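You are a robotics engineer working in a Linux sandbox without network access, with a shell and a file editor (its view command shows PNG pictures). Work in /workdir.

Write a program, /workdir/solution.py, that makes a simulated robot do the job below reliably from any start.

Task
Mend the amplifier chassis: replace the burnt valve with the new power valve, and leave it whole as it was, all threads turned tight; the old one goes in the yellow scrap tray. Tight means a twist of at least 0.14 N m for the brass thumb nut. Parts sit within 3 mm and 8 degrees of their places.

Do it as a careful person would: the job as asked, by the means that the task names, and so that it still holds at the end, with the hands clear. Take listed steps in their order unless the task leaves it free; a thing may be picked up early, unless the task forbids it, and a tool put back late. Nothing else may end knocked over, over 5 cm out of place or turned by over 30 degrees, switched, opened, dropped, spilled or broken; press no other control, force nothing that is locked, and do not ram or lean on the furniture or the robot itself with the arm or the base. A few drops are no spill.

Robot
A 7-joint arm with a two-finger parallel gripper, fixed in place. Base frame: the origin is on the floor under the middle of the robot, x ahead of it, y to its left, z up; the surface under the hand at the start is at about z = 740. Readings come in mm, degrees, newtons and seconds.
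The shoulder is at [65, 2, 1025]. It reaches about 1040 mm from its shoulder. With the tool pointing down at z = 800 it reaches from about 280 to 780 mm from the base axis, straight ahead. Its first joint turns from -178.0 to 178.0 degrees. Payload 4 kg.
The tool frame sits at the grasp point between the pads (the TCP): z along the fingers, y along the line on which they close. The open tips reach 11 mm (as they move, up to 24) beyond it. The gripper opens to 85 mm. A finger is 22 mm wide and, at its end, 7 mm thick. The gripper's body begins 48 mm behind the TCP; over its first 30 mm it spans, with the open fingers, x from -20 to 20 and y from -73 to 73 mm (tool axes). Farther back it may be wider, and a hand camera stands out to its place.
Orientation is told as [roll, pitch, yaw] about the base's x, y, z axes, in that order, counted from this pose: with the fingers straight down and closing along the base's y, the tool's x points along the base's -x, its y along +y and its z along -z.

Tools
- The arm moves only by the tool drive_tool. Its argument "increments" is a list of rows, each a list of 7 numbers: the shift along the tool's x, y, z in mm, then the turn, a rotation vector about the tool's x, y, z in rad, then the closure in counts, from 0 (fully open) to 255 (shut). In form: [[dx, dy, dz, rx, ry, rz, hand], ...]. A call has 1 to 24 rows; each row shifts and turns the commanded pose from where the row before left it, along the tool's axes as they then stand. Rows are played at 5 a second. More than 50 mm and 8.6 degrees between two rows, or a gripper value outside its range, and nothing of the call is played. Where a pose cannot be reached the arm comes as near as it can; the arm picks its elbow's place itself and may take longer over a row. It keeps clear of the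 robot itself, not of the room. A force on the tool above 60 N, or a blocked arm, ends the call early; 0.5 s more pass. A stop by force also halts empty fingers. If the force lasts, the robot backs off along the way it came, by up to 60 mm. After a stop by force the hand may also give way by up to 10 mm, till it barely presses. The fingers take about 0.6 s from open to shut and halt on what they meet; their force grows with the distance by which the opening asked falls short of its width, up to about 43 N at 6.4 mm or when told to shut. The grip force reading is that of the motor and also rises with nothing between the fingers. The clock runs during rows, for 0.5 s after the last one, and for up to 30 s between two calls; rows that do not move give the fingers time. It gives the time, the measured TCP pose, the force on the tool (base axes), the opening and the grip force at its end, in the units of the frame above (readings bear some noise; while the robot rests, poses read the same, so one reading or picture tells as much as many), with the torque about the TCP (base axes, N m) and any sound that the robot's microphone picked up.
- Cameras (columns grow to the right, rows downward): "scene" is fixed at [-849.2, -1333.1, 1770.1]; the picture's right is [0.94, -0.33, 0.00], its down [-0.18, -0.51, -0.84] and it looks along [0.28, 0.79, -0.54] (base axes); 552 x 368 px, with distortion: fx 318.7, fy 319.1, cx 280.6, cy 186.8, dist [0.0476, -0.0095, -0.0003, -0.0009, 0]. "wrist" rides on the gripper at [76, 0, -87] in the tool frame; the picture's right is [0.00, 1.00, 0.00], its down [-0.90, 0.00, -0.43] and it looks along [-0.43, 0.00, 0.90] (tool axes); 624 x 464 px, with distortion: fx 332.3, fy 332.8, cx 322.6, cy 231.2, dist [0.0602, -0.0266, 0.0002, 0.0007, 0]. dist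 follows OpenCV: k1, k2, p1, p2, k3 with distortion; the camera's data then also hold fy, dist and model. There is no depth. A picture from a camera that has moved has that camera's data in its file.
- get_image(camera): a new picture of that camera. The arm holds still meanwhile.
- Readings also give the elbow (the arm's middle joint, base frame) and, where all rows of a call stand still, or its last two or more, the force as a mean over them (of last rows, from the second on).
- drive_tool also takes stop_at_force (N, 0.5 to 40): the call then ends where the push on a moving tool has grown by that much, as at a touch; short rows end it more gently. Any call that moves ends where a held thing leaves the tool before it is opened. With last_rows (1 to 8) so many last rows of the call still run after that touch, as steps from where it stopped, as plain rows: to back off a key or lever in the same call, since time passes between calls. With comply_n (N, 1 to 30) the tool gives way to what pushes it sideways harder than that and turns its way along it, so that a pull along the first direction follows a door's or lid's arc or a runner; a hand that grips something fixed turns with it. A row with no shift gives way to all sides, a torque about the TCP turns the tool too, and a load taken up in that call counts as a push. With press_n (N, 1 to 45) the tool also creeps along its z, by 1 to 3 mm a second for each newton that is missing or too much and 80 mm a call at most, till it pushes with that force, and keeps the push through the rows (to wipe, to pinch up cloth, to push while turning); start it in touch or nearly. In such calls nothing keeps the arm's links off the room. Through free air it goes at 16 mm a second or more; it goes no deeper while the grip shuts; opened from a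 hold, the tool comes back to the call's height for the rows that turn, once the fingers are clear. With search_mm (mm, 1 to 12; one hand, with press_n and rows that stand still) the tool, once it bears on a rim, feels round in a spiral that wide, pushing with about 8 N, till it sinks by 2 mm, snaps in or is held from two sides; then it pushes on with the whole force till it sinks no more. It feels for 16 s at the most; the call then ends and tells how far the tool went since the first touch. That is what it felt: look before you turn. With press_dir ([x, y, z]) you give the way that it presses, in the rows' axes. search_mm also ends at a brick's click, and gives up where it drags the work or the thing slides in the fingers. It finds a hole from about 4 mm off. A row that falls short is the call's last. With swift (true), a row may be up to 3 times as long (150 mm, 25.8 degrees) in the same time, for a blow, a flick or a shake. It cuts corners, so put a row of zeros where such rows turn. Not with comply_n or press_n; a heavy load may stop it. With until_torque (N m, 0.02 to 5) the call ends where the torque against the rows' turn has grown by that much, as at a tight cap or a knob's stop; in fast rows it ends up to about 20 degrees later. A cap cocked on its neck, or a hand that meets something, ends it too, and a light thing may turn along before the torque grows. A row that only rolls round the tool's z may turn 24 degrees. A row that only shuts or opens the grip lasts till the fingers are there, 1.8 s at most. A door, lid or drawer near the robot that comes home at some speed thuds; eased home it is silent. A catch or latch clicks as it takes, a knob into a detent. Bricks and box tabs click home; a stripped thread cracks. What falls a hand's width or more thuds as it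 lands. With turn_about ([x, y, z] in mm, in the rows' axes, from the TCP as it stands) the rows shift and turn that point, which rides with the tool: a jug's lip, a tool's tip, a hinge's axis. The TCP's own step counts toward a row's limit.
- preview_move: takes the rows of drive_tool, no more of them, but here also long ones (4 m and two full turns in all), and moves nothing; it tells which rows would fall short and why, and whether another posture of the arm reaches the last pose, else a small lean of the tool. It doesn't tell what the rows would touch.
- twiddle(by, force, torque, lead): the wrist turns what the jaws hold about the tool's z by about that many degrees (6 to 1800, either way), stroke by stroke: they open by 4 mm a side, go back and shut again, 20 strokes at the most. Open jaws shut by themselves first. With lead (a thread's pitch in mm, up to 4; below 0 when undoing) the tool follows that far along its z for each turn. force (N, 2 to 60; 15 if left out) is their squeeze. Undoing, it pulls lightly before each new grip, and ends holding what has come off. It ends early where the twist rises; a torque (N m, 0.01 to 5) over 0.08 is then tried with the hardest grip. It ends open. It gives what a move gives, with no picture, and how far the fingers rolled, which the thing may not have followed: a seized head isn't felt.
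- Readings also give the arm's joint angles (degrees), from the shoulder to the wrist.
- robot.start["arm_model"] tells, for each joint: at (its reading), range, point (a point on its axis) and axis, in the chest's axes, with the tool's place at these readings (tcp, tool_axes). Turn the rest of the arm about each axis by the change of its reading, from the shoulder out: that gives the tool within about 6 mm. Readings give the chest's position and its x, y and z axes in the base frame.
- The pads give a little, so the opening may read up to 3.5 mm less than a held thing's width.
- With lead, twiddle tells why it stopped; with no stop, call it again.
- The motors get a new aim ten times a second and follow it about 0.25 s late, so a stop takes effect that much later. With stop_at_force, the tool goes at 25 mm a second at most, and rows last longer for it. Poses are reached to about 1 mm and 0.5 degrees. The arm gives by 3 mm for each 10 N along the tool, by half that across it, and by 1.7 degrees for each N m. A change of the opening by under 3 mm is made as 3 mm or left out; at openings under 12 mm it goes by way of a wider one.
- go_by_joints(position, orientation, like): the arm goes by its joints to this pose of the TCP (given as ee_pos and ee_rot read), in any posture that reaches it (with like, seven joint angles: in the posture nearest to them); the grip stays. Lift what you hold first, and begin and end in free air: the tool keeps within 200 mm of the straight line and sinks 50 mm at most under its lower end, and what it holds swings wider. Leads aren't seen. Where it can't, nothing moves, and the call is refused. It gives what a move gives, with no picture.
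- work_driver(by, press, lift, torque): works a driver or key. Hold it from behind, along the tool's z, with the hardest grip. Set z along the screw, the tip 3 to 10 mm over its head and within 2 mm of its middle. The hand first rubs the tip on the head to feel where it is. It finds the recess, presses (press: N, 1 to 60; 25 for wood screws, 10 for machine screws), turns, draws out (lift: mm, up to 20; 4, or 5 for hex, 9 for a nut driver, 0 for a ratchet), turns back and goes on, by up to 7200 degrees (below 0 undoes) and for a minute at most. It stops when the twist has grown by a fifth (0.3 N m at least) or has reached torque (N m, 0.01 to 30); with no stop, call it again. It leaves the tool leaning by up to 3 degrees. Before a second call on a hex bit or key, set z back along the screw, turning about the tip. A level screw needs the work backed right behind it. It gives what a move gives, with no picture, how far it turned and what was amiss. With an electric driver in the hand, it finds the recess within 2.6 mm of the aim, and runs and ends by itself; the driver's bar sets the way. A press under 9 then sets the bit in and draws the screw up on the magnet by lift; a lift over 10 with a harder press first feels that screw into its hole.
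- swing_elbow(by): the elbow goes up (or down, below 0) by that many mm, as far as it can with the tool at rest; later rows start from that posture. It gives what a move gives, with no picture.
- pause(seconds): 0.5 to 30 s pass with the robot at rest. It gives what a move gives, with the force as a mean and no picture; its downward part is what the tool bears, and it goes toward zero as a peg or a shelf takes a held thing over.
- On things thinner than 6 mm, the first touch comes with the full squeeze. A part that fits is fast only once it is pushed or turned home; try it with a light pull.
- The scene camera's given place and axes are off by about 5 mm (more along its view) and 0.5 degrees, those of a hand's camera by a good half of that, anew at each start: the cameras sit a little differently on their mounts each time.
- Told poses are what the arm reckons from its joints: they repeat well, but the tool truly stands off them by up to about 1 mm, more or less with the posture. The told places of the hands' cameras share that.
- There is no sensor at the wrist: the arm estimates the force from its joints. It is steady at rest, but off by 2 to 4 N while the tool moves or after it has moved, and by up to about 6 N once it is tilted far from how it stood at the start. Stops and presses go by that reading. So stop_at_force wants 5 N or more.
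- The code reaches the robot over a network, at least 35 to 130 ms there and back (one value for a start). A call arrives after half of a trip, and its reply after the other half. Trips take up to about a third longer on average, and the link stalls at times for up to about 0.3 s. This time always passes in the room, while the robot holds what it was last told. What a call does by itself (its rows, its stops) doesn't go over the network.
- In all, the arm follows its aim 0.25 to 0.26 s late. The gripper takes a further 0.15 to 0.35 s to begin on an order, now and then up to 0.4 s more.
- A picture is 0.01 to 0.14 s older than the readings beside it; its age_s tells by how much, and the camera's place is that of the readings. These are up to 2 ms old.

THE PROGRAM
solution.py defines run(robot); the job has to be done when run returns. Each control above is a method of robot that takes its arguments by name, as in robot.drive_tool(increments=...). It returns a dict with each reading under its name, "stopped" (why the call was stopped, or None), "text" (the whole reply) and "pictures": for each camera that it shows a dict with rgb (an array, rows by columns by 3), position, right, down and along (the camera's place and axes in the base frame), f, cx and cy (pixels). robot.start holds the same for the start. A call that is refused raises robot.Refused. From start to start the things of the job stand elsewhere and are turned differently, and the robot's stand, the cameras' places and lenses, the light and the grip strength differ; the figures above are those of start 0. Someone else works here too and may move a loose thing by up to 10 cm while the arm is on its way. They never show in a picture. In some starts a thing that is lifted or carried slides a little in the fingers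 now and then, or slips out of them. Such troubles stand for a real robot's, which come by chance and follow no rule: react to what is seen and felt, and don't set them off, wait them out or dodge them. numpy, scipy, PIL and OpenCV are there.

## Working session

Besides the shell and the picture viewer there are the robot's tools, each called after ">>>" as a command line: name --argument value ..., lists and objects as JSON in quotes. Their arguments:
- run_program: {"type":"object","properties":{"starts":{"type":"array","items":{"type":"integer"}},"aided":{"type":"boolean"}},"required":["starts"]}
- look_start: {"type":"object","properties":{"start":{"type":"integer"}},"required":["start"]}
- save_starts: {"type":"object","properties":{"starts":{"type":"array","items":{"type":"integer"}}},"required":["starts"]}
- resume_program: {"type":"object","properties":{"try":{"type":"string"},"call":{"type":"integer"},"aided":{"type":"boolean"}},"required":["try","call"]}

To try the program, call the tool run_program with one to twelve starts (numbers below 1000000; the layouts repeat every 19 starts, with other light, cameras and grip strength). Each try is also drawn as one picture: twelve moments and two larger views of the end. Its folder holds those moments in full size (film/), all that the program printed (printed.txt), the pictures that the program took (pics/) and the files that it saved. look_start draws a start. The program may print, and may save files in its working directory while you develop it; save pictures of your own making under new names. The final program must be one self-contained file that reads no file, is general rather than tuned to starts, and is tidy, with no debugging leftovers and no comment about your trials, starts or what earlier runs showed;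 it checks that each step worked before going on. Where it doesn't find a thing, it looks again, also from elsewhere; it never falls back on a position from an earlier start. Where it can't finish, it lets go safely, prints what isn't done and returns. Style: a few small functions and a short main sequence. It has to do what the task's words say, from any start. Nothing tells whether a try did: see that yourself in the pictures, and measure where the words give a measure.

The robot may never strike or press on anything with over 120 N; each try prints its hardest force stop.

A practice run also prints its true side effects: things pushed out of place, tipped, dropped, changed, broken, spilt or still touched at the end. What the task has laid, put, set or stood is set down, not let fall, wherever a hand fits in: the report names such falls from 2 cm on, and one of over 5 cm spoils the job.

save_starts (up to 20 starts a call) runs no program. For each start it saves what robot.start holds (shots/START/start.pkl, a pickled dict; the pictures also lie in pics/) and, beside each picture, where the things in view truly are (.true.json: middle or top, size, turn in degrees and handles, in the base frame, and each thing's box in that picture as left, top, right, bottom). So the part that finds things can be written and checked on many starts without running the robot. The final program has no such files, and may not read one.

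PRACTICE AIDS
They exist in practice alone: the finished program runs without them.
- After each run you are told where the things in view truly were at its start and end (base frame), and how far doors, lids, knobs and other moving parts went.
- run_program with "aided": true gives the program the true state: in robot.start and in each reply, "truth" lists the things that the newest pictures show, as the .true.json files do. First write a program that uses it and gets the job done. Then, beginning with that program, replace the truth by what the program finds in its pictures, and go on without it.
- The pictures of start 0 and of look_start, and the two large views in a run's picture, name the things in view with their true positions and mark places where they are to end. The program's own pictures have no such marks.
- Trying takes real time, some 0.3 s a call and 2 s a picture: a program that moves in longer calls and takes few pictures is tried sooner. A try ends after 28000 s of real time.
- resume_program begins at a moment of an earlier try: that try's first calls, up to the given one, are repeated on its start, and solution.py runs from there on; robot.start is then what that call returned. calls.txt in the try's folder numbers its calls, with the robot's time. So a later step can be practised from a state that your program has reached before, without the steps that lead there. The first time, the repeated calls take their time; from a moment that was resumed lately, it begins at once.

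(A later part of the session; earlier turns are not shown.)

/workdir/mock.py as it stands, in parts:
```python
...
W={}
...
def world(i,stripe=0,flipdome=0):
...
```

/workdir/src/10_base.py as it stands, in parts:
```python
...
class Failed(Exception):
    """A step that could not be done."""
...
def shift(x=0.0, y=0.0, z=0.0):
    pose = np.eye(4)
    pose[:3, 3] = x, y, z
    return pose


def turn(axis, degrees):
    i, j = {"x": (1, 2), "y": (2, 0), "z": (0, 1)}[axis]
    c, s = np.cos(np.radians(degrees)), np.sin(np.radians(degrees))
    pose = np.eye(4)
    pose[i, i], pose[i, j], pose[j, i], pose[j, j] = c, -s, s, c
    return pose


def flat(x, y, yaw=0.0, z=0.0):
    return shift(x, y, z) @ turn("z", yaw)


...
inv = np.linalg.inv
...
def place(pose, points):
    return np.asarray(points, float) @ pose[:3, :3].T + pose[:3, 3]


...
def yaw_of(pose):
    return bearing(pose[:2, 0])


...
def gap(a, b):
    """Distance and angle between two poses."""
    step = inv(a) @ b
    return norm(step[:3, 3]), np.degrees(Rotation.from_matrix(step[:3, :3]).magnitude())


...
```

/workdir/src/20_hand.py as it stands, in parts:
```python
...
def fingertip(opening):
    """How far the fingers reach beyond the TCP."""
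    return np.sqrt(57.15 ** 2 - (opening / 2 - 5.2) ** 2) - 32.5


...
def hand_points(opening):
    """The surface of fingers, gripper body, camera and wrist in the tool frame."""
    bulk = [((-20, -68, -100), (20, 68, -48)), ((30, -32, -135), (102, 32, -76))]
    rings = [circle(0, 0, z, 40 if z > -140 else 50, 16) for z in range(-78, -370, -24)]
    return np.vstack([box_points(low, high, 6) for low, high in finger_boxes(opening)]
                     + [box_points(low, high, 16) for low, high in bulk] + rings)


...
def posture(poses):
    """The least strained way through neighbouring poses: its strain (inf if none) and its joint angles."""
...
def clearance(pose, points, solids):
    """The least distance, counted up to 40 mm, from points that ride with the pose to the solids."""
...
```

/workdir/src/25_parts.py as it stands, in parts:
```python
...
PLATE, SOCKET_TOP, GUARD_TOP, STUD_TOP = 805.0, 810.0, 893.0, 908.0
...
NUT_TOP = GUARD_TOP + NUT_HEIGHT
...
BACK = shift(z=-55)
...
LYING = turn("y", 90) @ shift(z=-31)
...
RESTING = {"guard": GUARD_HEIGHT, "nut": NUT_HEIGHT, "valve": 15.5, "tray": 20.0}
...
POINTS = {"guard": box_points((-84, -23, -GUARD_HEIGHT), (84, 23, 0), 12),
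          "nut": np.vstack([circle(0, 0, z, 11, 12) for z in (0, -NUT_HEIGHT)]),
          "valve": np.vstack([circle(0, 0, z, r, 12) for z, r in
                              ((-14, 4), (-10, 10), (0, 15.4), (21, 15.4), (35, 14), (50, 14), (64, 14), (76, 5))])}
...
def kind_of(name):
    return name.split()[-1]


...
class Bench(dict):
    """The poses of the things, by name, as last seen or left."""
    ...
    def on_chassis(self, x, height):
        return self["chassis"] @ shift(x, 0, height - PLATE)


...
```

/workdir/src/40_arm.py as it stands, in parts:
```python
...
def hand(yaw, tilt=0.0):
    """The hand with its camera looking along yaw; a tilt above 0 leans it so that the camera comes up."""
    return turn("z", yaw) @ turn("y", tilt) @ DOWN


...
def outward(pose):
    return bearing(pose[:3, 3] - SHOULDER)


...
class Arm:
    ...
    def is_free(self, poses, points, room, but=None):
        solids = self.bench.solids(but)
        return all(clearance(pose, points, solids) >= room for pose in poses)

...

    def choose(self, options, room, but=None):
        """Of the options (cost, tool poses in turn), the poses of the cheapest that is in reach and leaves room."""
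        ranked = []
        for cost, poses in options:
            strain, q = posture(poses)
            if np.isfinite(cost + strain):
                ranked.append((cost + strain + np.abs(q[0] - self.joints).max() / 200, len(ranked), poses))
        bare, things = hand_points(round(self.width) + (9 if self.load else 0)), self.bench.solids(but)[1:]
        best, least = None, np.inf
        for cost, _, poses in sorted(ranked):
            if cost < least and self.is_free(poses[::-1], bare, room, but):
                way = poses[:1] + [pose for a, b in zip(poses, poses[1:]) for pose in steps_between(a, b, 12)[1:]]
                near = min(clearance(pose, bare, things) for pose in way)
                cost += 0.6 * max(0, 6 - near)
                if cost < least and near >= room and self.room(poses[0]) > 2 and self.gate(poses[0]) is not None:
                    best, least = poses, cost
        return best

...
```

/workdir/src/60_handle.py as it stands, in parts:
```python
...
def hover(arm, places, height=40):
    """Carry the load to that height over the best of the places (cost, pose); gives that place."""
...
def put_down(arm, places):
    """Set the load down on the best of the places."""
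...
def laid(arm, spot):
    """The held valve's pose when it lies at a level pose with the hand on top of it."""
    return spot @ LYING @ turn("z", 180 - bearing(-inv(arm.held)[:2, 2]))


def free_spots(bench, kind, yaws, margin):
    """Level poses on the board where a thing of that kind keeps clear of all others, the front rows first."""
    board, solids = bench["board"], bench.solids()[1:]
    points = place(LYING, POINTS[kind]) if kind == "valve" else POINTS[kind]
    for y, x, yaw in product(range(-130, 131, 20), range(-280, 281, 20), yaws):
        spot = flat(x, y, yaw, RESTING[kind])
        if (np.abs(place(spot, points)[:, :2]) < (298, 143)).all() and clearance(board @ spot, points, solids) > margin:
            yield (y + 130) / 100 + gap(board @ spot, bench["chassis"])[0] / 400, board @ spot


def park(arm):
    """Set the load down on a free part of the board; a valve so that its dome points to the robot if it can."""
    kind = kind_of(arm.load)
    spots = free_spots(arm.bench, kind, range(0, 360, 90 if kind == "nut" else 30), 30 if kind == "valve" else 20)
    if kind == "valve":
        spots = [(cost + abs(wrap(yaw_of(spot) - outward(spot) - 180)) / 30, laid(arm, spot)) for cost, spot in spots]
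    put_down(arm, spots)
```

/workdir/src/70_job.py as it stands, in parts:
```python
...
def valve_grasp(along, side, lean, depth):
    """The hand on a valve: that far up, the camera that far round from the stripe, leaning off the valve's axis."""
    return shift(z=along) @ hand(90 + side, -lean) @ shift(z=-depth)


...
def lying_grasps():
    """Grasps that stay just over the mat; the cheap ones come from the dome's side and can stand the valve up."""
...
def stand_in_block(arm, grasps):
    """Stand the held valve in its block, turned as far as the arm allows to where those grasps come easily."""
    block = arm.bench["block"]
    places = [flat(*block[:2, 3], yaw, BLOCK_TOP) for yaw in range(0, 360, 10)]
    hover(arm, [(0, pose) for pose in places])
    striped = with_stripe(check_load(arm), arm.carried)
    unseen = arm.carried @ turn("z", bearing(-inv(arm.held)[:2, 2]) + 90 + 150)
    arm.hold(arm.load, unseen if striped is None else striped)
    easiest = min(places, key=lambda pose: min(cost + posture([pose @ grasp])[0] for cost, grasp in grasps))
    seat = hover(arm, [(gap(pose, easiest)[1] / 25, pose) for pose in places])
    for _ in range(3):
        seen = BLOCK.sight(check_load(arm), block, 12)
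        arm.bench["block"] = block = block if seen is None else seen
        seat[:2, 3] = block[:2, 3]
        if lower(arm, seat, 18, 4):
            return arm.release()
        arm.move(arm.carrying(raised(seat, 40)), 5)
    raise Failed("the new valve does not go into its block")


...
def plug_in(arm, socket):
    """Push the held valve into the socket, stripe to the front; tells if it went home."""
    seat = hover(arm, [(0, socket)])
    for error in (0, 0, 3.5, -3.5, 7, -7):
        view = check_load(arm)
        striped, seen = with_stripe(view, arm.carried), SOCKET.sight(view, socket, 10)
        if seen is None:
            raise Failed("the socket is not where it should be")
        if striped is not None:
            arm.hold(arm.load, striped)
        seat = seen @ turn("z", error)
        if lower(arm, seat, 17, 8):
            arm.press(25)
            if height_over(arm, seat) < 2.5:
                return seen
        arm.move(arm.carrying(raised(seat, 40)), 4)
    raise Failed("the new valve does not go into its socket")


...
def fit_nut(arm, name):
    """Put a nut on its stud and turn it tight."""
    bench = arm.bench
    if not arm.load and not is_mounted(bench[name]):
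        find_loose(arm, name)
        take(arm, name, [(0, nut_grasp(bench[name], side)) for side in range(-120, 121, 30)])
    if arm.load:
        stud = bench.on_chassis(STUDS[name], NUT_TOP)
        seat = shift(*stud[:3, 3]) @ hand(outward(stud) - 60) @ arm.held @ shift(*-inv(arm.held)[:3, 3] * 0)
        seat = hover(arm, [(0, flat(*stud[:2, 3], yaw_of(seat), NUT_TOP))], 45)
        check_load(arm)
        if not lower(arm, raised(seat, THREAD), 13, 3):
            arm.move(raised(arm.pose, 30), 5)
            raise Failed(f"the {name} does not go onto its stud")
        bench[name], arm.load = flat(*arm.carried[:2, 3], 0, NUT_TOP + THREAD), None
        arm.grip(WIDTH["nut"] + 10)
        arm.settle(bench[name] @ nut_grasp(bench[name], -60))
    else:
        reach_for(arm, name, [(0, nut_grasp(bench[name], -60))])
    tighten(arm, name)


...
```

```bash
cd /workdir && cat mock.py dev.py truths.py; ls runs shots | head -60
```

```text
import sys,time,json
from dev import *
exec(compile(''.join(open(f).read() for f in sorted(glob.glob('/workdir/src/[0-9]*.py'))),'solution.py','exec'))
W={}
AX={1:-177,3:-5,6:120,8:-57,13:-1,16:5,17:-38}
def world(i,stripe=0,flipdome=0):
    t=things(i); b=true_board(i)
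    if 'amplifier board' in t: c,y=t['amplifier board'][0]; b=flat(*c[:2],y)
    if i==6: b=flat(*place(flat(437,469,-47),(-200,-122,0))[:2],-47)
    b=raised(b,MAT); W.clear(); W['board']=b; W['block']=b@BLOCK_ON_BOARD
    c,y=t['red valve guard'][0]; W['chassis']=flat(*c[:2],y,PLATE)
    c,y=t['yellow scrap tray inside'][0]; W['tray']=flat(*c[:2],y,770)
    c,y=t['spare'][0]
    W['new valve']=flat(*W['block'][:2,3],y,BLOCK_TOP) if c[2]>780 else flat(*c[:2],AX.get(i,y+85+190*flipdome),765.5)@LYING@turn('z',stripe)
class Robot:
    class Refused(Exception): pass
    def __init__(s,i):
        st=pickle.load(open(f'shots/{i}/start.pkl','rb')); s.start=st; s.cmd=tool_of(st['ee_pos'],st['ee_rot']); s.w=85.3; s.q=np.array(st['joint angles']); s.t=0; s.n=0; s.shut=21
    def reply(s,stopped=None,**k):
        s.n+=1
        return dict(ee_pos=s.cmd[:3,3].tolist(),ee_rot=Rotation.from_matrix((s.cmd@DOWN)[:3,:3]).as_euler('xyz',degrees=True),gripper_width=s.w,stopped=stopped,**{'joint angles':s.q,'fingers rolled':10},**k)
    def drive_tool(s,increments,stop_at_force=None,**o):
        assert len(increments)<=24; json.dumps(increments)
        for r in increments:
            assert norm(r[:3])<=50 and (np.degrees(norm(r[3:6]))<=8.6 or (norm(r[:5])<1e-9 and np.degrees(abs(r[5]))<=24)) and 0<=r[6]<=255,r
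            new=s.cmd@twist(np.r_[r[:3],np.degrees(r[3:6])])
            qs=joint_angles([new],np.arange(-60,61,10))[:,0]; ok=np.all((qs>JOINT_LOW)&(qs<JOINT_HIGH),axis=1)
            if not ok.any(): print('   SHORT',new[:3,3]); return s.reply('fell short')
            d=np.where(ok,np.abs(np.nan_to_num(qs)-s.q).max(1),1e9)
            if d.min()>60: print('   JUMP',s.q,qs[d.argmin()])
            s.q=qs[d.argmin()]; s.cmd=new; s.t+=.2
            s.w=85.3*(1-r[6]/255) if r[6]<255 else s.shut
        s.t+=.5
        if stop_at_force and ARM.load: s.cmd=raised(s.cmd,3)
        return s.reply()
    def go_by_joints(s,position,orientation,like):
        json.dumps([position,orientation,like])
        s.cmd=tool_of(position,orientation); s.t+=np.abs(s.q-like).max()/20+.5; s.q=np.array(like); return s.reply()
    def twiddle(s,by,**o):
        json.dumps([by,o]); s.t+=25; s.w=21 if by<0 else 31
        return s.reply('it has come off' if by<0 else 'the torque')
class V:
    def __init__(s,arm): s.camera=arm.pose@CAMERA
Arm.look=lambda self:V(self)
_hold,_rel,_reach=Arm.hold,Arm.release,reach_for
HELD=[None]
def hold(self,name,pose):
    if name=='new valve' and self.load is None: HELD[0]=inv(self.pose)@W[name]
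    _hold(self,name,pose)
def rel(self):
    n=self.load
    if n=='new valve': W[n]=self.pose@HELD[0]
    p=place(inv(W['board']),self.carried[:3,3]); OUT.append(f'put {n.split()[0]}({p[0]:.0f},{p[1]:.0f})t{np.degrees(np.arccos(-self.pose[2,2])):.0f}')
    _rel(self)
def reach_for(arm,name,grasps):
    arm.robot.shut=WIDTH[kind_of(name)]; _reach(arm,name,grasps)
    if 'valve' in name:
        g=inv(arm.bench[name])@arm.pose; OUT.append(f'take {name.split()[0]} lean{np.degrees(np.arccos(-g[2,2])):.0f} tilt{np.degrees(np.arccos(-arm.pose[2,2])):.0f}')
Arm.hold,Arm.release=hold,rel
def find(arm,kind,guess,plausible=lambda p:True):
    arm.view_of(guess[:3,3],kind.distance)
    if kind is SPARE: v=W['new valve']; guess=flat(*place(v,(0,0,31))[:2],bearing(v[:2,2]),765.5)
    if not plausible(guess): print('   IMPLAUSIBLE',kind.name)
    return guess
def sight(view,name,pose,held=False):
    if name=='new valve' and not held and is_upright(pose) and not is_upright(W[name]): raise Failed('x')
    return pose
def with_stripe(view,valve):
    v=ARM.pose@HELD[0] if ARM.load else W['new valve']
    return flat(*valve[:2,3],yaw_of(v),valve[2,3]) if abs(wrap(bearing(place(inv(v),view.camera[:3,3]))+90))<65 else None
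Kind.sight=lambda self,view,guess,half,plausible=None:guess
def fit_pose(views,outline,guess,*a): return guess,1
def survey(arm):
    b=arm.bench; arm.view_of(W['board'][:3,3],560)
    for n in ('board','tray','block','chassis'): b[n]=W[n]
    b['new valve']=b['block']; b['guard']=b.on_chassis(0,GUARD_TOP); find(arm,CHASSIS,b['chassis'])
    near=min((b.on_chassis(x,NUT_TOP) for x in STUDS.values()),key=lambda p:norm(p[:2,3]))
    for side,height in ((60,140),(60,55),(-60,55),(-120,110)): arm.travel(shift(*near[:3,3])@shift(z=height)@hand(outward(near)+side))
    b.update({name:b.on_chassis(x,NUT_TOP) for name,x in STUDS.items()})
    b['good valve'],b['burnt valve']=(b.on_chassis(x,SOCKET_TOP) for x in (-SOCKET_X,SOCKET_X))
def tell_valves_apart(arm): arm.view_of(arm.bench.on_chassis(0,GUARD_TOP)[:3,3],200)
_init=Arm.__init__
def init(self,*a):
    global ARM
    _init(self,*a); ARM=self
Arm.__init__=init
if __name__=='__main__':
  for a in sys.argv[1:]:
    i,stripe,fl=(list(map(int,a.split(',')))+[0,0])[:3]
    world(i,stripe,fl); r=Robot(i); OUT=[]; t0=time.time()
    try: run(r)
    except Failed as e: OUT.append('FAILED '+str(e))
    print(a,f'sim {r.t:.0f} calls {r.n} cpu {time.time()-t0:.0f}',' | '.join(OUT if len(OUT)<16 else OUT[:7]+OUT[-1:]),flush=True)
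import pickle,glob
exec(''.join(open(f).read() for f in sorted(glob.glob('/workdir/src/[0-9]*.py'))))
np.set_printoptions(precision=2,suppress=True,linewidth=160)
def tool_of(p,r):
    T=shift(*p); T[:3,:3]=Rotation.from_euler('xyz',r,degrees=True).as_matrix(); return T@DOWN
def old(run,i,mount=np.zeros(6),w=85.3):
    p,r,pic,tr=pickle.load(open(f'/workdir/runs/{run}/v{i:02d}.pkl','rb'))
    v=View(pic,mount,tool_of(p,r),w); v.raw=pic['rgb']; return v
def draw(v,curves,sc=3,crop=None,col=(0,255,0),raw=True,pad=25,size=None):
    px=[v.pixels(c) for c in curves]
    im=np.uint8(v.raw if raw else np.nan_to_num(v.rgb,nan=255))[...,::-1]
    if crop is None:
        a=np.vstack(px); crop=(*np.maximum(a.min(0)-pad,0).astype(int),*np.minimum(a.max(0)+pad,(624,464)).astype(int))
    x0,y0,x1,y1=crop
    if x1<=x0 or y1<=y0: x0,y0,x1,y1=0,0,624,464
    if size: sc=size/max(x1-x0,y1-y0)
    im=cv2.resize(im[y0:y1,x0:x1],None,fx=sc,fy=sc,interpolation=cv2.INTER_CUBIC)
    for p in px:
        for q in ((p-(x0,y0)+.5)*sc-.5): cv2.circle(im,(int(q[0]*8),int(q[1]*8)),8,col,-1,cv2.LINE_AA,3)
    return im
def sheet(ims,cols,out='/workdir/pics/a.png'):
    h=max(i.shape[0] for i in ims);w=max(i.shape[1] for i in ims)
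    W=np.zeros((h*((len(ims)+cols-1)//cols),w*cols,3),np.uint8)
    for k,i in enumerate(ims): W[k//cols*h:k//cols*h+i.shape[0],k%cols*w:k%cols*w+i.shape[1]]=i
    cv2.imwrite(out,W)
from truths import things
def shot(i):
    s=pickle.load(open(f'/workdir/shots/{i}/start.pkl','rb')); pic=s['pictures']['wrist']
    v=View(pic,np.zeros(6),tool_of(s['ee_pos'],s['ee_rot']),s['gripper_width']); v.raw=pic['rgb']; return v
def true_board(i):
    tr,y=things(i%19)['yellow scrap tray inside'][0]
    return flat(*tr[:2],y)@shift(-222,75)
def load(run,i,mount=None):
    d=pickle.load(open(glob.glob(f'/workdir/runs/{run}*')[0]+f'/v{i:03d}.pkl','rb')) if '_' not in run else pickle.load(open(f'/workdir/runs/{run}/v{i:03d}.pkl','rb'))
    v=View(d['pic'],d['mount'] if mount is None else mount,d['tool'],d['w']); v.raw=d['pic']['rgb']; v.truth=d['truth']; v.tag=d['tag']; v.w=d['w']; return v
def nviews(run): return len(glob.glob(f'/workdir/runs/{run}/v[0-9][0-9][0-9].pkl'))
def plot(x,ys,w=450,h=200,ymax=255,xr=None):
    im=np.full((h,w,3),255,np.uint8); xr=xr or (x.min(),x.max())
    ys=np.asarray(ys).reshape(len(x),-1)
    for k in range(ys.shape[1]):
        ok=np.isfinite(ys[:,k]); cv2.polylines(im,[np.int32(np.c_[(x[ok]-xr[0])/(xr[1]-xr[0])*w,h-ys[ok,k]/ymax*h])],False,[(0,0,255),(0,160,0),(255,0,0),(0,0,0)][k%4])
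    return im
import json,numpy as np
def things(i):
    th={}
    for c in ('wrist','scene'):
        for t in json.load(open(f'shots/{i}/pics/000_{c}.true.json'))['things']:
            th[(t['name'],tuple(t.get('centre',t.get('top'))))]=t
    out={}
    for (n,c),t in th.items():
        if n=='power valve' and c[2]<820: n='spare'
        out.setdefault(n,[]).append((np.array(c),t['yaw']))
    return out
if __name__=='__main__':
    import cv2
    W=np.full((4*330,5*380,3),255,np.uint8)
    for i in range(19):
        t=things(i); tr,y=t['yellow scrap tray inside'][0]
        if i==6: y=-44
        a=np.radians(y); B=np.array([[np.cos(a),-np.sin(a)],[np.sin(a),np.cos(a)]])
        o=tr[:2]-B@[222,-75]
        f=lambda p: B.T@(np.array(p[:2])-o)
        ch,cy=t['amplifier chassis'][0]; sp,sy=t['spare'][0]
        blk=o+B@[205,60]
        print(i,'sh',f([60,0]).round(),'ch',f(ch).round(),cy-y,'spare',f(sp).round(),sp[2],(sy-y+180)%360-180,'dist blk %.0f sp %.0f ch %.0f tray %.0f'%tuple(np.linalg.norm(p[:2]-[60,0]) for p in (blk,sp,ch,tr)))
        px=lambda p:(int(i%5*380+190+p[0]*.4),int(i//5*330+90-p[1]*.4))
        def box(c,yaw,sx,sy,col):
            a=np.radians(yaw);M=np.array([[np.cos(a),-np.sin(a)],[np.sin(a),np.cos(a)]])
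            cv2.polylines(W,[np.array([px(c+M@[u*sx/2,v*sy/2]) for u,v in((1,1),(1,-1),(-1,-1),(-1,1))])],True,col,1)
        box(np.zeros(2),0,610,300,(0,0,0));box(f(ch),cy-y,260,155,(255,0,0));box(f(tr),0,130,100,(0,200,200));box(np.array([205,60]),0,46,46,(0,100,200))
        cv2.circle(W,px(f(sp)),6,(0,0,255),1);cv2.circle(W,px(f([60,0])),6,(0,0,0),-1);cv2.circle(W,px(f([60,0])),int(700*.4),(200,200,200),1)
        cv2.putText(W,str(i),px((-400,150)),0,.6,(0,0,0))
    cv2.imwrite('pics/a.png',W)
runs:
002_start0
003_start0
004_start0
005_start0
006_start0
007_start0
009_start1
009_start13
009_start16
009_start17
009_start3
009_start4
009_start6
009_start8
010_start0
011_start0
012_start0
013_start0
014_start0
015_start0
016_start0

shots:
0
1
10
11
12
13
14
15
16
17
18
19
2
20
21
22
23
24
25
26
27
28
29
3
30
31
32
33
34
35
36
37
4
5
6
7
```

```bash
cd /workdir && python3 truths.py && cat shots/5/pics/000_scene.true.json | head -c 2500
```

```text
0 sh [-210. -390.] ch [-118.  -24.] -35.0 spare [205.  60.] 798.0 0.0 dist blk 612 sp 612 ch 377 tray 535
1 sh [-200. -516.] ch [ -7. -29.] -16.0 spare [200. 104.] 765.0 100.0 dist blk 704 sp 738 ch 524 tray 610
2 sh [-134. -394.] ch [-98. -15.] -24.0 spare [204.  60.] 798.0 0.0 dist blk 567 sp 566 ch 381 tray 478
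3 sh [-205. -526.] ch [-26.   8.] -3.0 spare [230. 110.] 765.0 -168.0 dist blk 715 sp 771 ch 564 tray 621
4 sh [ 367. -454.] ch [-44.  52.] 2.0 spare [204.  60.] 798.0 0.0 dist blk 539 sp 539 ch 652 tray 406
5 sh [-158. -521.] ch [-19.  -4.] 41.0 spare [230. 111.] 765.0 63.0 dist blk 685 sp 742 ch 536 tray 586
6 sh [ 268. -524.] ch [-31. -80.] 1.0 spare [213.  75.] 765.0 77.0 dist blk 588 sp 602 ch 535 tray 452
7 sh [-277. -538.] ch [-77.   1.] 23.0 spare [205.  59.] 798.0 0.0 dist blk 768 sp 768 ch 575 tray 681
8 sh [-129. -594.] ch [-74.  -9.] 31.0 spare [227. 110.] 765.0 71.0 dist blk 734 sp 788 ch 587 tray 626
9 sh [ -55. -550.] ch [-68. -46.] 14.0 spare [238. 118.] 765.0 37.0 dist blk 664 sp 730 ch 504 tray 550
10 sh [-275. -472.] ch [-62.  -2.] 53.0 spare [203.  60.] 798.0 0.0 dist blk 717 sp 715 ch 516 tray 636
11 sh [-108. -554.] ch [-73.  27.] 18.0 spare [205. 132.] 765.0 -106.0 dist blk 689 sp 754 ch 582 tray 582
12 sh [  93. -487.] ch [-70.  17.] -8.0 spare [230. 110.] 765.0 43.0 dist blk 559 sp 613 ch 530 tray 432
13 sh [-268. -583.] ch [-140.  -20.] -10.0 spare [238. 101.] 765.0 -146.0 dist blk 798 sp 851 ch 577 tray 706
14 sh [-210. -440.] ch [-12.  10.] -11.0 spare [244. 136.] 765.0 -57.0 dist blk 650 sp 733 ch 492 tray 566
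15 sh [ 124. -574.] ch [-123.   -6.] 45.0 spare [235. 125.] 765.0 88.0 dist blk 639 sp 708 ch 620 tray 509
16 sh [ -52. -658.] ch [-104.  -21.] 38.0 spare [237. 124.] 765.0 -137.0 dist blk 762 sp 833 ch 639 tray 644
17 sh [ -18. -502.] ch [-94.  39.] -3.0 spare [206. 110.] 765.0 89.0 dist blk 605 sp 652 ch 547 tray 490
18 sh [-122. -555.] ch [-46.  26.] 14.0 spare [229. 126.] 765.0 -178.0 dist blk 697 sp 767 ch 586 tray 591
{"time_s": 0.0, "things": [{"name": "amplifier chassis", "centre": [580.0, -130.0, 829.0], "size": [260.0, 155.0, 158.0], "yaw": -48.0, "tilt": 0, "foot_top_z": [750.0, 908.0], "box": [389, 113, 443, 153]}, {"name": "red valve guard", "centre": [563.0, -145.0, 885.0], "size": [168.0, 46.0, 17.0], "yaw": -48.0, "tilt": 0, "foot_top_z": [876.0, 893.0], "box": [403, 117, 438, 131]}, {"name": "power valve", "centre": [544.0, -124.0, 841.0], "size": [31.0, 31.0, 90.0], "yaw": -48.0, "tilt": 0, "foot_top_z": [796.0, 886.0], "box": [408, 122, 416, 136]}, {"name": "power valve", "centre": [699.0, -377.0, 765.0], "size": [31.0, 31.0, 90.0], "yaw": -26.0, "tilt": 92, "foot_top_z": [744.0, 785.0], "box": [461, 152, 473, 166]}, {"name": "brass thumb nut", "centre": [516.0, -93.0, 900.0], "size": [22.0, 22.0, 13.0], "yaw": -48.0, "tilt": 0, "foot_top_z": [893.0, 906.0]}, {"name": "brass thumb nut", "centre": [610.0, -196.0, 900.0], "size": [22.0, 22.0, 13.0], "yaw": -48.0, "tilt": 0, "foot_top_z": [893.0, 906.0]}, {"name": "burnt valve", "centre": [582.0, -165.0, 841.0], "size": [31.0, 31.0, 90.0], "yaw": -48.0, "tilt": 0, "foot_top_z": [796.0, 886.0], "box": [419, 124, 428, 138]}, {"name": "yellow scrap tray inside", "top": [513.0, -372.0, 754.0], "size": [122.0, 92.0], "yaw": -89.0}, {"name": "yellow scrap tray", "centre": [513.0, -372.0, 762.0], "size": [130.0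, 100.0, 24.0], "yaw": -89.0, "tilt": 0, "foot_top_z": [750.0, 774.0], "box": [423, 159, 456, 184]}, {"name": "amplifier board", "centre": [586.0, -149.0, 753.0], "size": [610.0, 300.0, 27.0], "yaw": -89.0, "tilt": 0, "foot_top_z": [740.0, 767.0], "box": [360, 105, 483, 190]}]}
```

View /workdir/pics/a.png

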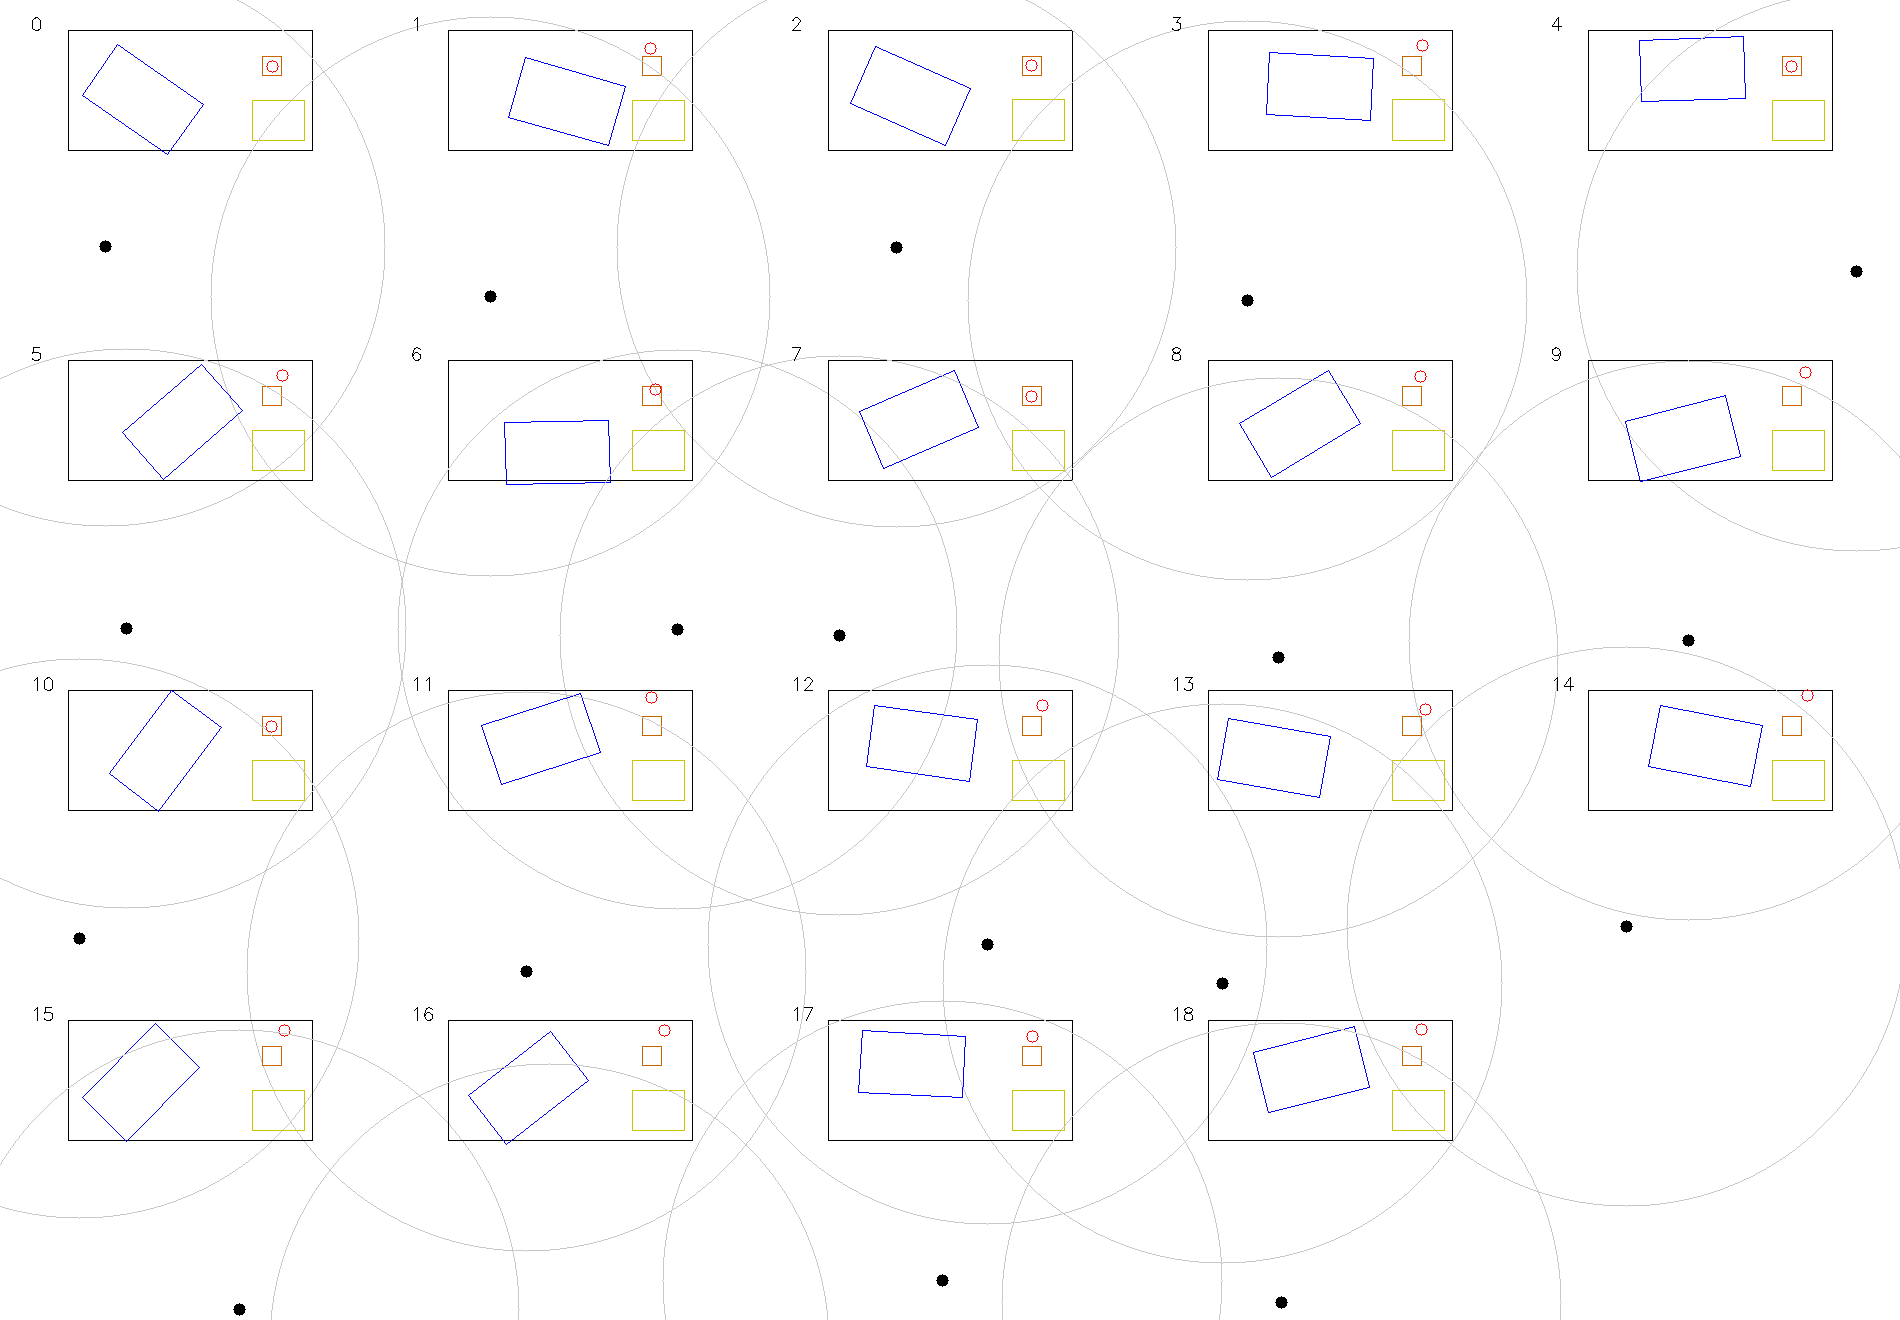

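```bash
cd /workdir && python3 - <<'EOF'
import re
p='src/60_handle.py'; s=open(p).read()
i=s.index('def free_spots')
s=s[:i]+'''def free_spots(bench, kind):
    """Level poses (cost, pose) on the board where a thing of that kind keeps clear of all others."""
    board, solids = bench["board"], bench.solids()[1:]
    points = place(LYING, POINTS[kind]) if kind == "valve" else POINTS[kind]
    for y, x, yaw in product(range(-130, 131, 20), range(-280, 281, 20), range(0, 360, 90 if kind == "nut" else 30)):
        spot = flat(x, y, yaw, RESTING[kind])
        if (np.abs(place(spot, points)[:, :2]) < (300, 145)).all():
            room = clearance(board @ spot, points, solids)
            if room > 10:
                yield (y + 130) / 100 + gap(board @ spot, bench["chassis"])[0] / 400 + max(0, 30 - room) / 8, board @ spot


def park(arm, grasp=None):
    """Set the load down on a free part of the board; a valve so that this grasp, if given, can take it from there."""
    kind = kind_of(arm.load)
    spots = list(free_spots(arm.bench, kind))
    if grasp is not None:
        spots = [(cost + arm.effort(spot @ LYING @ grasp), spot) for cost, spot in spots]
    put_down(arm, [(cost, laid(arm, spot) if kind == "valve" else spot) for cost, spot in spots])
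'''
open(p,'w').write(s)

p='src/40_arm.py'; s=open(p).read()
s=s.replace('''    def choose(self, options''','''    def effort(self, tool):
        """How hard it is to bring the empty fingers round a valve at this tool pose; inf if it can't be done."""
        strain = posture([tool @ BACK, tool])[0]
        return strain if np.isfinite(strain) and self.is_free([tool, tool @ BACK], hand_points(37), 1.5) else np.inf

    def choose(self, options''')
open(p,'w').write(s)

p='src/70_job.py'; s=open(p).read()
s=s.replace('''    easiest = min(places, key=lambda pose: min(cost + posture([pose @ grasp])[0] for cost, grasp in grasps))
    seat = hover(arm, [(gap(pose, easiest)[1] / 25, pose) for pose in places])
''','''    efforts = [(min(cost + arm.effort(pose @ grasp) for cost, grasp in grasps), pose) for pose in places]
    seat = hover(arm, [(min(cost + gap(pose, other)[1] / 4 for cost, other in efforts), pose) for pose in places])
''')
s=s.replace('''        else:
            park(arm)
    raise Failed("the new valve could not be set upright")''','''        else:
            park(arm, min(lying_grasps(), key=lambda option: option[0])[1])
    raise Failed("the new valve could not be set upright")''')
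s=s.replace('''        seat = shift(*stud[:3, 3]) @ hand(outward(stud) - 60) @ arm.held @ shift(*-inv(arm.held)[:3, 3] * 0)
        seat = hover(arm, [(0, flat(*stud[:2, 3], yaw_of(seat), NUT_TOP))], 45)
''','''        seat = hover(arm, [(0, flat(*stud[:2, 3], yaw_of(hand(outward(stud) - 60) @ arm.held), NUT_TOP))], 45)
''')
s=s.replace('''    seat = hover(arm, [(0, socket)])
    for error''','''    hover(arm, [(0, socket)])
    for error''')
open(p,'w').write(s)
EOF
(python3 mock.py 0 1 2 3 4 5 5,0,1 6 7 8 9 9,0,1 10 > m1.txt 2>&1 &) ; python3 mock.py 11 11,0,1 12 12,0,1 13 14 14,0,1 15 15,0,1 16 17 18 18,0,1 > m2.txt 2>&1; sleep 20; cat m1.txt m2.txt | cut -c1-330
```

```text
0 sim 570 calls 187 cpu 14 put left(80,-130)t0 | put right(100,-70)t0 | put guard(60,50)t0 | take burnt lean45 tilt45 | put burnt(251,-85)t35 | take new lean20 tilt20 | put new(-107,-58)t20 | put guard(-130,-42)t0
1 sim 651 calls 222 cpu 18 take new lean55 tilt36 | put new(205,60)t55 | put left(-160,-130)t0 | put right(-220,-130)t0 | put guard(-220,-10)t0 | take burnt lean45 tilt45 | put burnt(196,-60)t35 | take new lean15 tilt15 | put new(14,-59)t15 | put guard(-13,-51)t0
2 sim 574 calls 187 cpu 14 put left(100,-110)t0 | put right(80,-50)t0 | put guard(40,110)t0 | take burnt lean45 tilt45 | put burnt(251,-85)t35 | take new lean20 tilt20 | put new(-82,-47)t20 | put guard(-108,-35)t0
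3 sim 672 calls 230 cpu 30 take new lean100 tilt14 | put new(-133,-125)t10 | take new lean45 tilt45 | put new(205,60)t45 | put left(-20,-130)t0 | put right(-80,-130)t0 | put guard(-240,-50)t0 | take burnt lean45 tilt45 | put burnt(252,-69)t45 | take new lean15 tilt15 | put new(1,-14)t15 | put guard(-27,-13)t0
4 sim 569 calls 188 cpu 13 put left(-60,-130)t0 | put right(0,-130)t0 | put guard(-200,-110)t0 | take burnt lean45 tilt45 | put burnt(193,-85)t35 | take new lean20 tilt20 | put new(-15,31)t20 | put guard(-43,30)t0
5 sim 598 calls 221 cpu 23 take new lean85 tilt11 | put new(-169,-110)t5 | take new lean45 tilt45 | put new(205,60)t45 | put left(40,-130)t0 | put right(100,-130)t0 | put guard(-240,-50)t0 | take burnt lean45 tilt45 | put burnt(250,-87)t35 | take new lean20 tilt20 | put new(17,-5)t20 | put guard(-4,-23)t0
5,0,1 sim 600 calls 219 cpu 22 take new lean85 tilt11 | put new(49,-110)t5 | take new lean55 tilt35 | put new(205,60)t55 | put left(40,-130)t0 | put right(100,-130)t0 | put guard(-240,-50)t0 | take burnt lean45 tilt45 | put burnt(250,-87)t35 | take new lean20 tilt20 | put new(17,-5)t20 | put guard(-4,-23)t0
6 sim 614 calls 220 cpu 26 take new lean85 tilt11 | put new(-224,-63)t5 | take new lean45 tilt45 | put new(205,60)t45 | put left(-220,-130)t0 | put right(140,-130)t0 | put guard(-260,-10)t0 | take burnt lean45 tilt45 | put burnt(247,-23)t35 | take new lean15 tilt15 | put new(-6,-67)t15 | put guard(-34,-69)t0
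7 sim 552 calls 186 cpu 13 put left(-40,-130)t0 | put right(20,-130)t0 | put guard(100,-50)t0 | take burnt lean45 tilt45 | put burnt(251,-85)t35 | take new lean20 tilt20 | put new(-43,-9)t20 | put guard(-69,-20)t0
8 sim 594 calls 219 cpu 23 take new lean85 tilt21 | put new(33,-94)t5 | take new lean45 tilt45 | put new(205,60)t45 | put left(-0,-130)t0 | put right(60,-130)t0 | put guard(-260,50)t0 | take burnt lean45 tilt45 | put burnt(251,-85)t35 | take new lean20 tilt20 | put new(-39,-15)t20 | put guard(-63,-29)t0
9 sim 660 calls 227 cpu 24 take new lean100 tilt10 | put new(-213,86)t10 | take new lean45 tilt45 | put new(205,60)t45 | put left(100,-130)t0 | put right(-240,-130)t0 | put guard(-180,90)t0 | take burnt lean45 tilt45 | put burnt(251,-85)t35 | take new lean15 tilt15 | put new(-34,-61)t15 | put guard(-62,-68)t0
9,0,1 sim 640 calls 212 cpu 17 take new lean35 tilt55 | put new(205,60)t35 | put left(100,-130)t0 | put right(-240,-130)t0 | put guard(-180,90)t0 | take burnt lean45 tilt45 | put burnt(251,-85)t35 | take new lean15 tilt15 | put new(-34,-61)t15 | put guard(-62,-68)t0
10 sim 551 calls 183 cpu 11 put left(-0,-130)t0 | put right(60,-130)t0 | put guard(-260,-10)t0 | take burnt lean45 tilt45 | put burnt(251,-84)t35 | take new lean20 tilt20 | put new(-27,9)t20 | put guard(-44,-13)t0
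11 sim 656 calls 227 cpu 25 take new lean85 tilt11 | put new(-51,-110)t5 | take new lean45 tilt45 | put new(205,60)t45 | put left(-60,-130)t0 | put right(-120,-130)t0 | put guard(-260,-50)t0 | take burnt lean45 tilt45 | put burnt(193,-65)t35 | take new lean35 tilt35 | put new(-39,15)t35 | put guard(-65,6)t0
11,0,1 sim 668 calls 229 cpu 24 take new lean100 tilt22 | put new(51,-110)t10 | take new lean55 tilt35 | put new(205,60)t55 | put left(-60,-130)t0 | put right(-120,-130)t0 | put guard(-260,-50)t0 | take burnt lean45 tilt45 | put burnt(193,-65)t35 | take new lean35 tilt35 | put new(-39,15)t35 | put guard(-65,6)t0
12 sim 616 calls 220 cpu 24 take new lean85 tilt5 | put new(-193,-95)t5 | take new lean45 tilt45 | put new(205,60)t45 | put left(-80,-130)t0 | put right(-140,-130)t0 | put guard(-260,-50)t0 | take burnt lean45 tilt45 | put burnt(251,-85)t35 | take new lean15 tilt15 | put new(-46,-11)t15 | put guard(-73,-7)t0
12,0,1 sim 603 calls 207 cpu 20 take new lean55 tilt36 | put new(205,60)t55 | put left(-80,-130)t0 | put right(-140,-130)t0 | put guard(-260,-50)t0 | take burnt lean45 tilt45 | put burnt(251,-85)t35 | take new lean15 tilt15 | put new(-46,-11)t15 | put guard(-73,-7)t0
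   JUMP [ 101.74  -46.89   87.38  101.68   77.26  103.1  -120.87] [ 18.66  37.02  69.69  99.21  -3.9   48.51 -61.85]
Trying again: the new valve is out of reach.
Trying again: the new valve is out of reach.
Trying again: the new valve is out of reach.
13 sim 64 calls 21 cpu 6 FAILED the new valve is out of reach
14 sim 661 calls 230 cpu 22 take new lean100 tilt14 | put new(-127,-94)t10 | take new lean45 tilt45 | put new(205,60)t45 | put left(40,-130)t0 | put right(100,-130)t0 | put guard(-200,-70)t0 | take burnt lean45 tilt45 | put burnt(251,-85)t35 | take new lean20 tilt20 | put new(11,-17)t20 | put guard(-16,-12)t0
14,0,1 sim 621 calls 213 cpu 17 take new lean55 tilt35 | put new(205,60)t55 | put left(40,-130)t0 | put right(100,-130)t0 | put guard(-200,-70)t0 | take burnt lean45 tilt45 | put burnt(251,-85)t35 | take new lean15 tilt15 | put new(11,-17)t15 | put guard(-16,-12)t0
15 sim 634 calls 223 cpu 28 take new lean85 tilt11 | put new(27,-94)t5 | take new lean55 tilt35 | put new(205,60)t55 | put left(-60,-130)t0 | put right(0,-130)t0 | put guard(80,-50)t0 | take burnt lean45 tilt45 | put burnt(193,-65)t35 | take new lean35 tilt35 | put new(-87,-2)t35 | put guard(-107,-22)t0
15,0,1 sim 672 calls 228 cpu 26 take new lean70 tilt22 | put new(-47,-126)t20 | take new lean45 tilt45 | put new(205,60)t45 | put left(-60,-130)t0 | put right(0,-130)t0 | put guard(80,-50)t0 | take burnt lean45 tilt45 | put burnt(193,-65)t35 | take new lean45 tilt45 | put new(-87,-2)t45 | put guard(-107,-22)t0
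16 sim 618 calls 222 cpu 23 take new lean100 tilt22 | put new(47,-94)t10 | take new lean55 tilt35 | put new(205,60)t55 | put left(-20,-130)t0 | put right(40,-130)t0 | put guard(100,-30)t0 | take burnt lean45 tilt45 | put burnt(251,-85)t35 | take new lean20 tilt20 | put new(-68,-20)t20 | put guard(-90,-38)t0
17 sim 647 calls 224 cpu 24 take new lean85 tilt5 | put new(-51,-110)t5 | take new lean45 tilt45 | put new(205,60)t45 | put left(-140,-130)t0 | put right(-200,-130)t0 | put guard(-0,-110)t0 | take burnt lean45 tilt45 | put burnt(251,-85)t35 | take new lean20 tilt20 | put new(-68,15)t20 | put guard(-96,16)t0
/workdir/mock.py:53: RuntimeWarning: invalid value encountered in arccos
  p=place(inv(W['board']),self.carried[:3,3]); OUT.append(f'put {n.split()[0]}({p[0]:.0f},{p[1]:.0f})t{np.degrees(np.arccos(-self.pose[2,2])):.0f}')
18 sim 608 calls 211 cpu 15 take new lean45 tilt45 | put new(205,60)t45 | put left(-40,-130)tnan | put right(-100,-130)t0 | put guard(-240,-50)t0 | take burnt lean45 tilt45 | put burnt(193,-65)t35 | take new lean35 tilt35 | put new(-13,11)t35 | put guard(-40,4)t0
18,0,1 sim 626 calls 223 cpu 20 take new lean115 tilt25 | put new(-169,-110)t25 | take new lean45 tilt45 | put new(205,60)t45 | put left(-40,-130)tnan | put right(-100,-130)t0 | put guard(-240,-50)t0 | take burnt lean45 tilt45 | put burnt(193,-65)t35 | take new lean35 tilt35 | put new(-13,11)t35 | put guard(-40,4)t0
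```

```bash
cd /workdir && cat > t20.py <<'EOF'
from mock import *
import mock
world(13); b=Bench(); 
for n in ('board','tray','block','chassis'): b[n]=W[n]
b['guard']=b.on_chassis(0,GUARD_TOP)
v=W['new valve']; print(inv(W['board'])@v)
sol=b.solids()
out=[]
for op in (36,34):
  fingers=hand_points(op)
  for along,roll,lean,flip in product((6,10,14,32,38,44,50,56,62,67),range(-35,36,5),(35,45,55,70,85,100,115,130,145),(0,180)):
    g=valve_grasp(along,roll-90,lean,0)@turn('z',flip)
    depth=(place(g,fingers)[:,0].max()-13.5)/g[0,2]
    if depth>=fingertip(28)-1: continue
    T=v@g@shift(z=-depth); s,q=posture([T@BACK,T])
    if np.isfinite(s):
        out.append((min(clearance(p,fingers,sol[1:]) for p in (T,T@shift(z=-20),T@BACK)),op,along,roll,lean,flip,round(depth,1),round(s,1),q[1].round()))
out.sort(key=lambda o:-o[0])
print(len(out))
for o in out[:30]: print(o)
EOF
python3 t20.py
```

```text
[[ -0.    -0.74  -0.67 258.81]
 [  0.    -0.67   0.74  78.29]
 [ -1.     0.     0.    15.5 ]
 [  0.     0.     0.     1.  ]]
136
(np.float64(11.990591391244232), 34, 67, -30, 85, 0, np.float64(22.9), np.float64(0.0), array([ -72.,   75.,    0.,   31.,   19.,   49., -120.]))
(np.float64(11.990591391244232), 34, 67, -30, 85, 180, np.float64(22.9), np.float64(0.0), array([-72.,  75.,   0.,  31.,  19.,  49.,  60.]))
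(np.float64(9.536610215856776), 34, 67, -25, 100, 0, np.float64(21.8), np.float64(0.1), array([-79.,  75.,   0.,  29.,  -6.,  50., -97.]))
(np.float64(9.53661021585676), 34, 67, -25, 100, 180, np.float64(21.8), np.float64(0.1), array([-79.,  75.,   0.,  29.,  -6.,  50.,  83.]))
(np.float64(9.200860674130055), 34, 62, -25, 85, 0, np.float64(20.9), np.float64(2.4), array([ -73.,   83.,    0.,    9.,   14.,   66., -112.]))
(np.float64(9.200860674130055), 34, 62, -25, 85, 180, np.float64(20.9), np.float64(2.4), array([-73.,  83.,   0.,   9.,  14.,  66.,  68.]))
(np.float64(8.875873150966425), 36, 67, -25, 100, 0, np.float64(22.1), np.float64(0.0), array([-79.,  75.,  -0.,  29.,  -6.,  50., -97.]))
(np.float64(8.875873150966425), 36, 67, -25, 100, 180, np.float64(22.1), np.float64(0.0), array([-79.,  75.,  -0.,  29.,  -6.,  50.,  83.]))
(np.float64(8.519161460774804), 36, 62, -25, 85, 0, np.float64(21.1), np.float64(2.4), array([ -73.,   83.,    0.,    9.,   14.,   66., -113.]))
(np.float64(8.51916146077479), 36, 62, -25, 85, 180, np.float64(21.1), np.float64(2.4), array([-73.,  83.,   0.,   9.,  14.,  66.,  67.]))
(np.float64(8.294138757028291), 34, 62, -30, 85, 0, np.float64(22.9), np.float64(0.0), array([ -72.,   74.,   -0.,   32.,   19.,   48., -120.]))
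(np.float64(8.294138757028291), 34, 62, -30, 85, 180, np.float64(22.9), np.float64(0.0), array([-72.,  74.,  -0.,  32.,  19.,  48.,  60.]))
(np.float64(5.982830471147251), 34, 62, -25, 100, 0, np.float64(21.8), np.float64(0.0), array([-79.,  75.,  -0.,  29.,  -6.,  50., -96.]))
(np.float64(5.982830471147251), 34, 62, -25, 100, 180, np.float64(21.8), np.float64(0.0), array([-79.,  75.,  -0.,  29.,  -6.,  50.,  84.]))
(np.float64(5.194350547297345), 36, 62, -25, 100, 0, np.float64(22.1), np.float64(0.0), array([-79.,  75.,  -0.,  29.,  -6.,  50., -96.]))
(np.float64(5.194350547297345), 36, 62, -25, 100, 180, np.float64(22.1), np.float64(0.0), array([-79.,  75.,  -0.,  29.,  -6.,  50.,  84.]))
(np.float64(5.030198355053333), 34, 56, -25, 85, 0, np.float64(20.9), np.float64(1.8), array([ -73.,   82.,    0.,   12.,   14.,   64., -112.]))
(np.float64(5.030198355053333), 34, 56, -25, 85, 180, np.float64(20.9), np.float64(1.8), array([-73.,  82.,   0.,  12.,  14.,  64.,  68.]))
(np.float64(4.420045822994577), 36, 56, -25, 85, 0, np.float64(21.1), np.float64(1.7), array([ -73.,   82.,    0.,   12.,   14.,   64., -112.]))
(np.float64(4.420045822994559), 36, 56, -25, 85, 180, np.float64(21.1), np.float64(1.7), array([-73.,  82.,   0.,  12.,  14.,  64.,  68.]))
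(np.float64(3.9069584051461703), 34, 56, -30, 85, 0, np.float64(22.9), np.float64(0.0), array([ -73.,   74.,    0.,   33.,   19.,   48., -120.]))
(np.float64(3.9069584051461703), 34, 56, -30, 85, 180, np.float64(22.9), np.float64(0.0), array([-73.,  74.,   0.,  33.,  19.,  48.,  60.]))
(np.float64(1.7190053763197168), 34, 56, -25, 100, 0, np.float64(21.8), np.float64(0.0), array([-80.,  74.,   0.,  30.,  -7.,  50., -96.]))
(np.float64(1.7190053763197168), 34, 56, -25, 100, 180, np.float64(21.8), np.float64(0.0), array([-80.,  74.,   0.,  30.,  -7.,  50.,  84.]))
(np.float64(1.2689499564670292), 34, 50, -25, 85, 0, np.float64(20.9), np.float64(1.4), array([ -74.,   81.,    0.,   15.,   14.,   63., -112.]))
(np.float64(1.2689499564670292), 34, 50, -25, 85, 180, np.float64(20.9), np.float64(1.4), array([-74.,  81.,   0.,  15.,  14.,  63.,  68.]))
(np.float64(1.1273424481651384), 36, 56, -25, 100, 0, np.float64(22.1), np.float64(0.0), array([-80.,  74.,   0.,  30.,  -7.,  50., -96.]))
(np.float64(1.1273424481651384), 36, 56, -25, 100, 180, np.float64(22.1), np.float64(0.0), array([-80.,  74.,   0.,  30.,  -7.,  50.,  84.]))
(np.float64(0.9252990803089247), 34, 50, -30, 85, 0, np.float64(22.9), np.float64(0.0), array([ -73.,   73.,   -0.,   34.,   19.,   47., -119.]))
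(np.float64(0.9252990803089247), 34, 50, -30, 85, 180, np.float64(22.9), np.float64(0.0), array([-73.,  73.,  -0.,  34.,  19.,  47.,  61.]))
```

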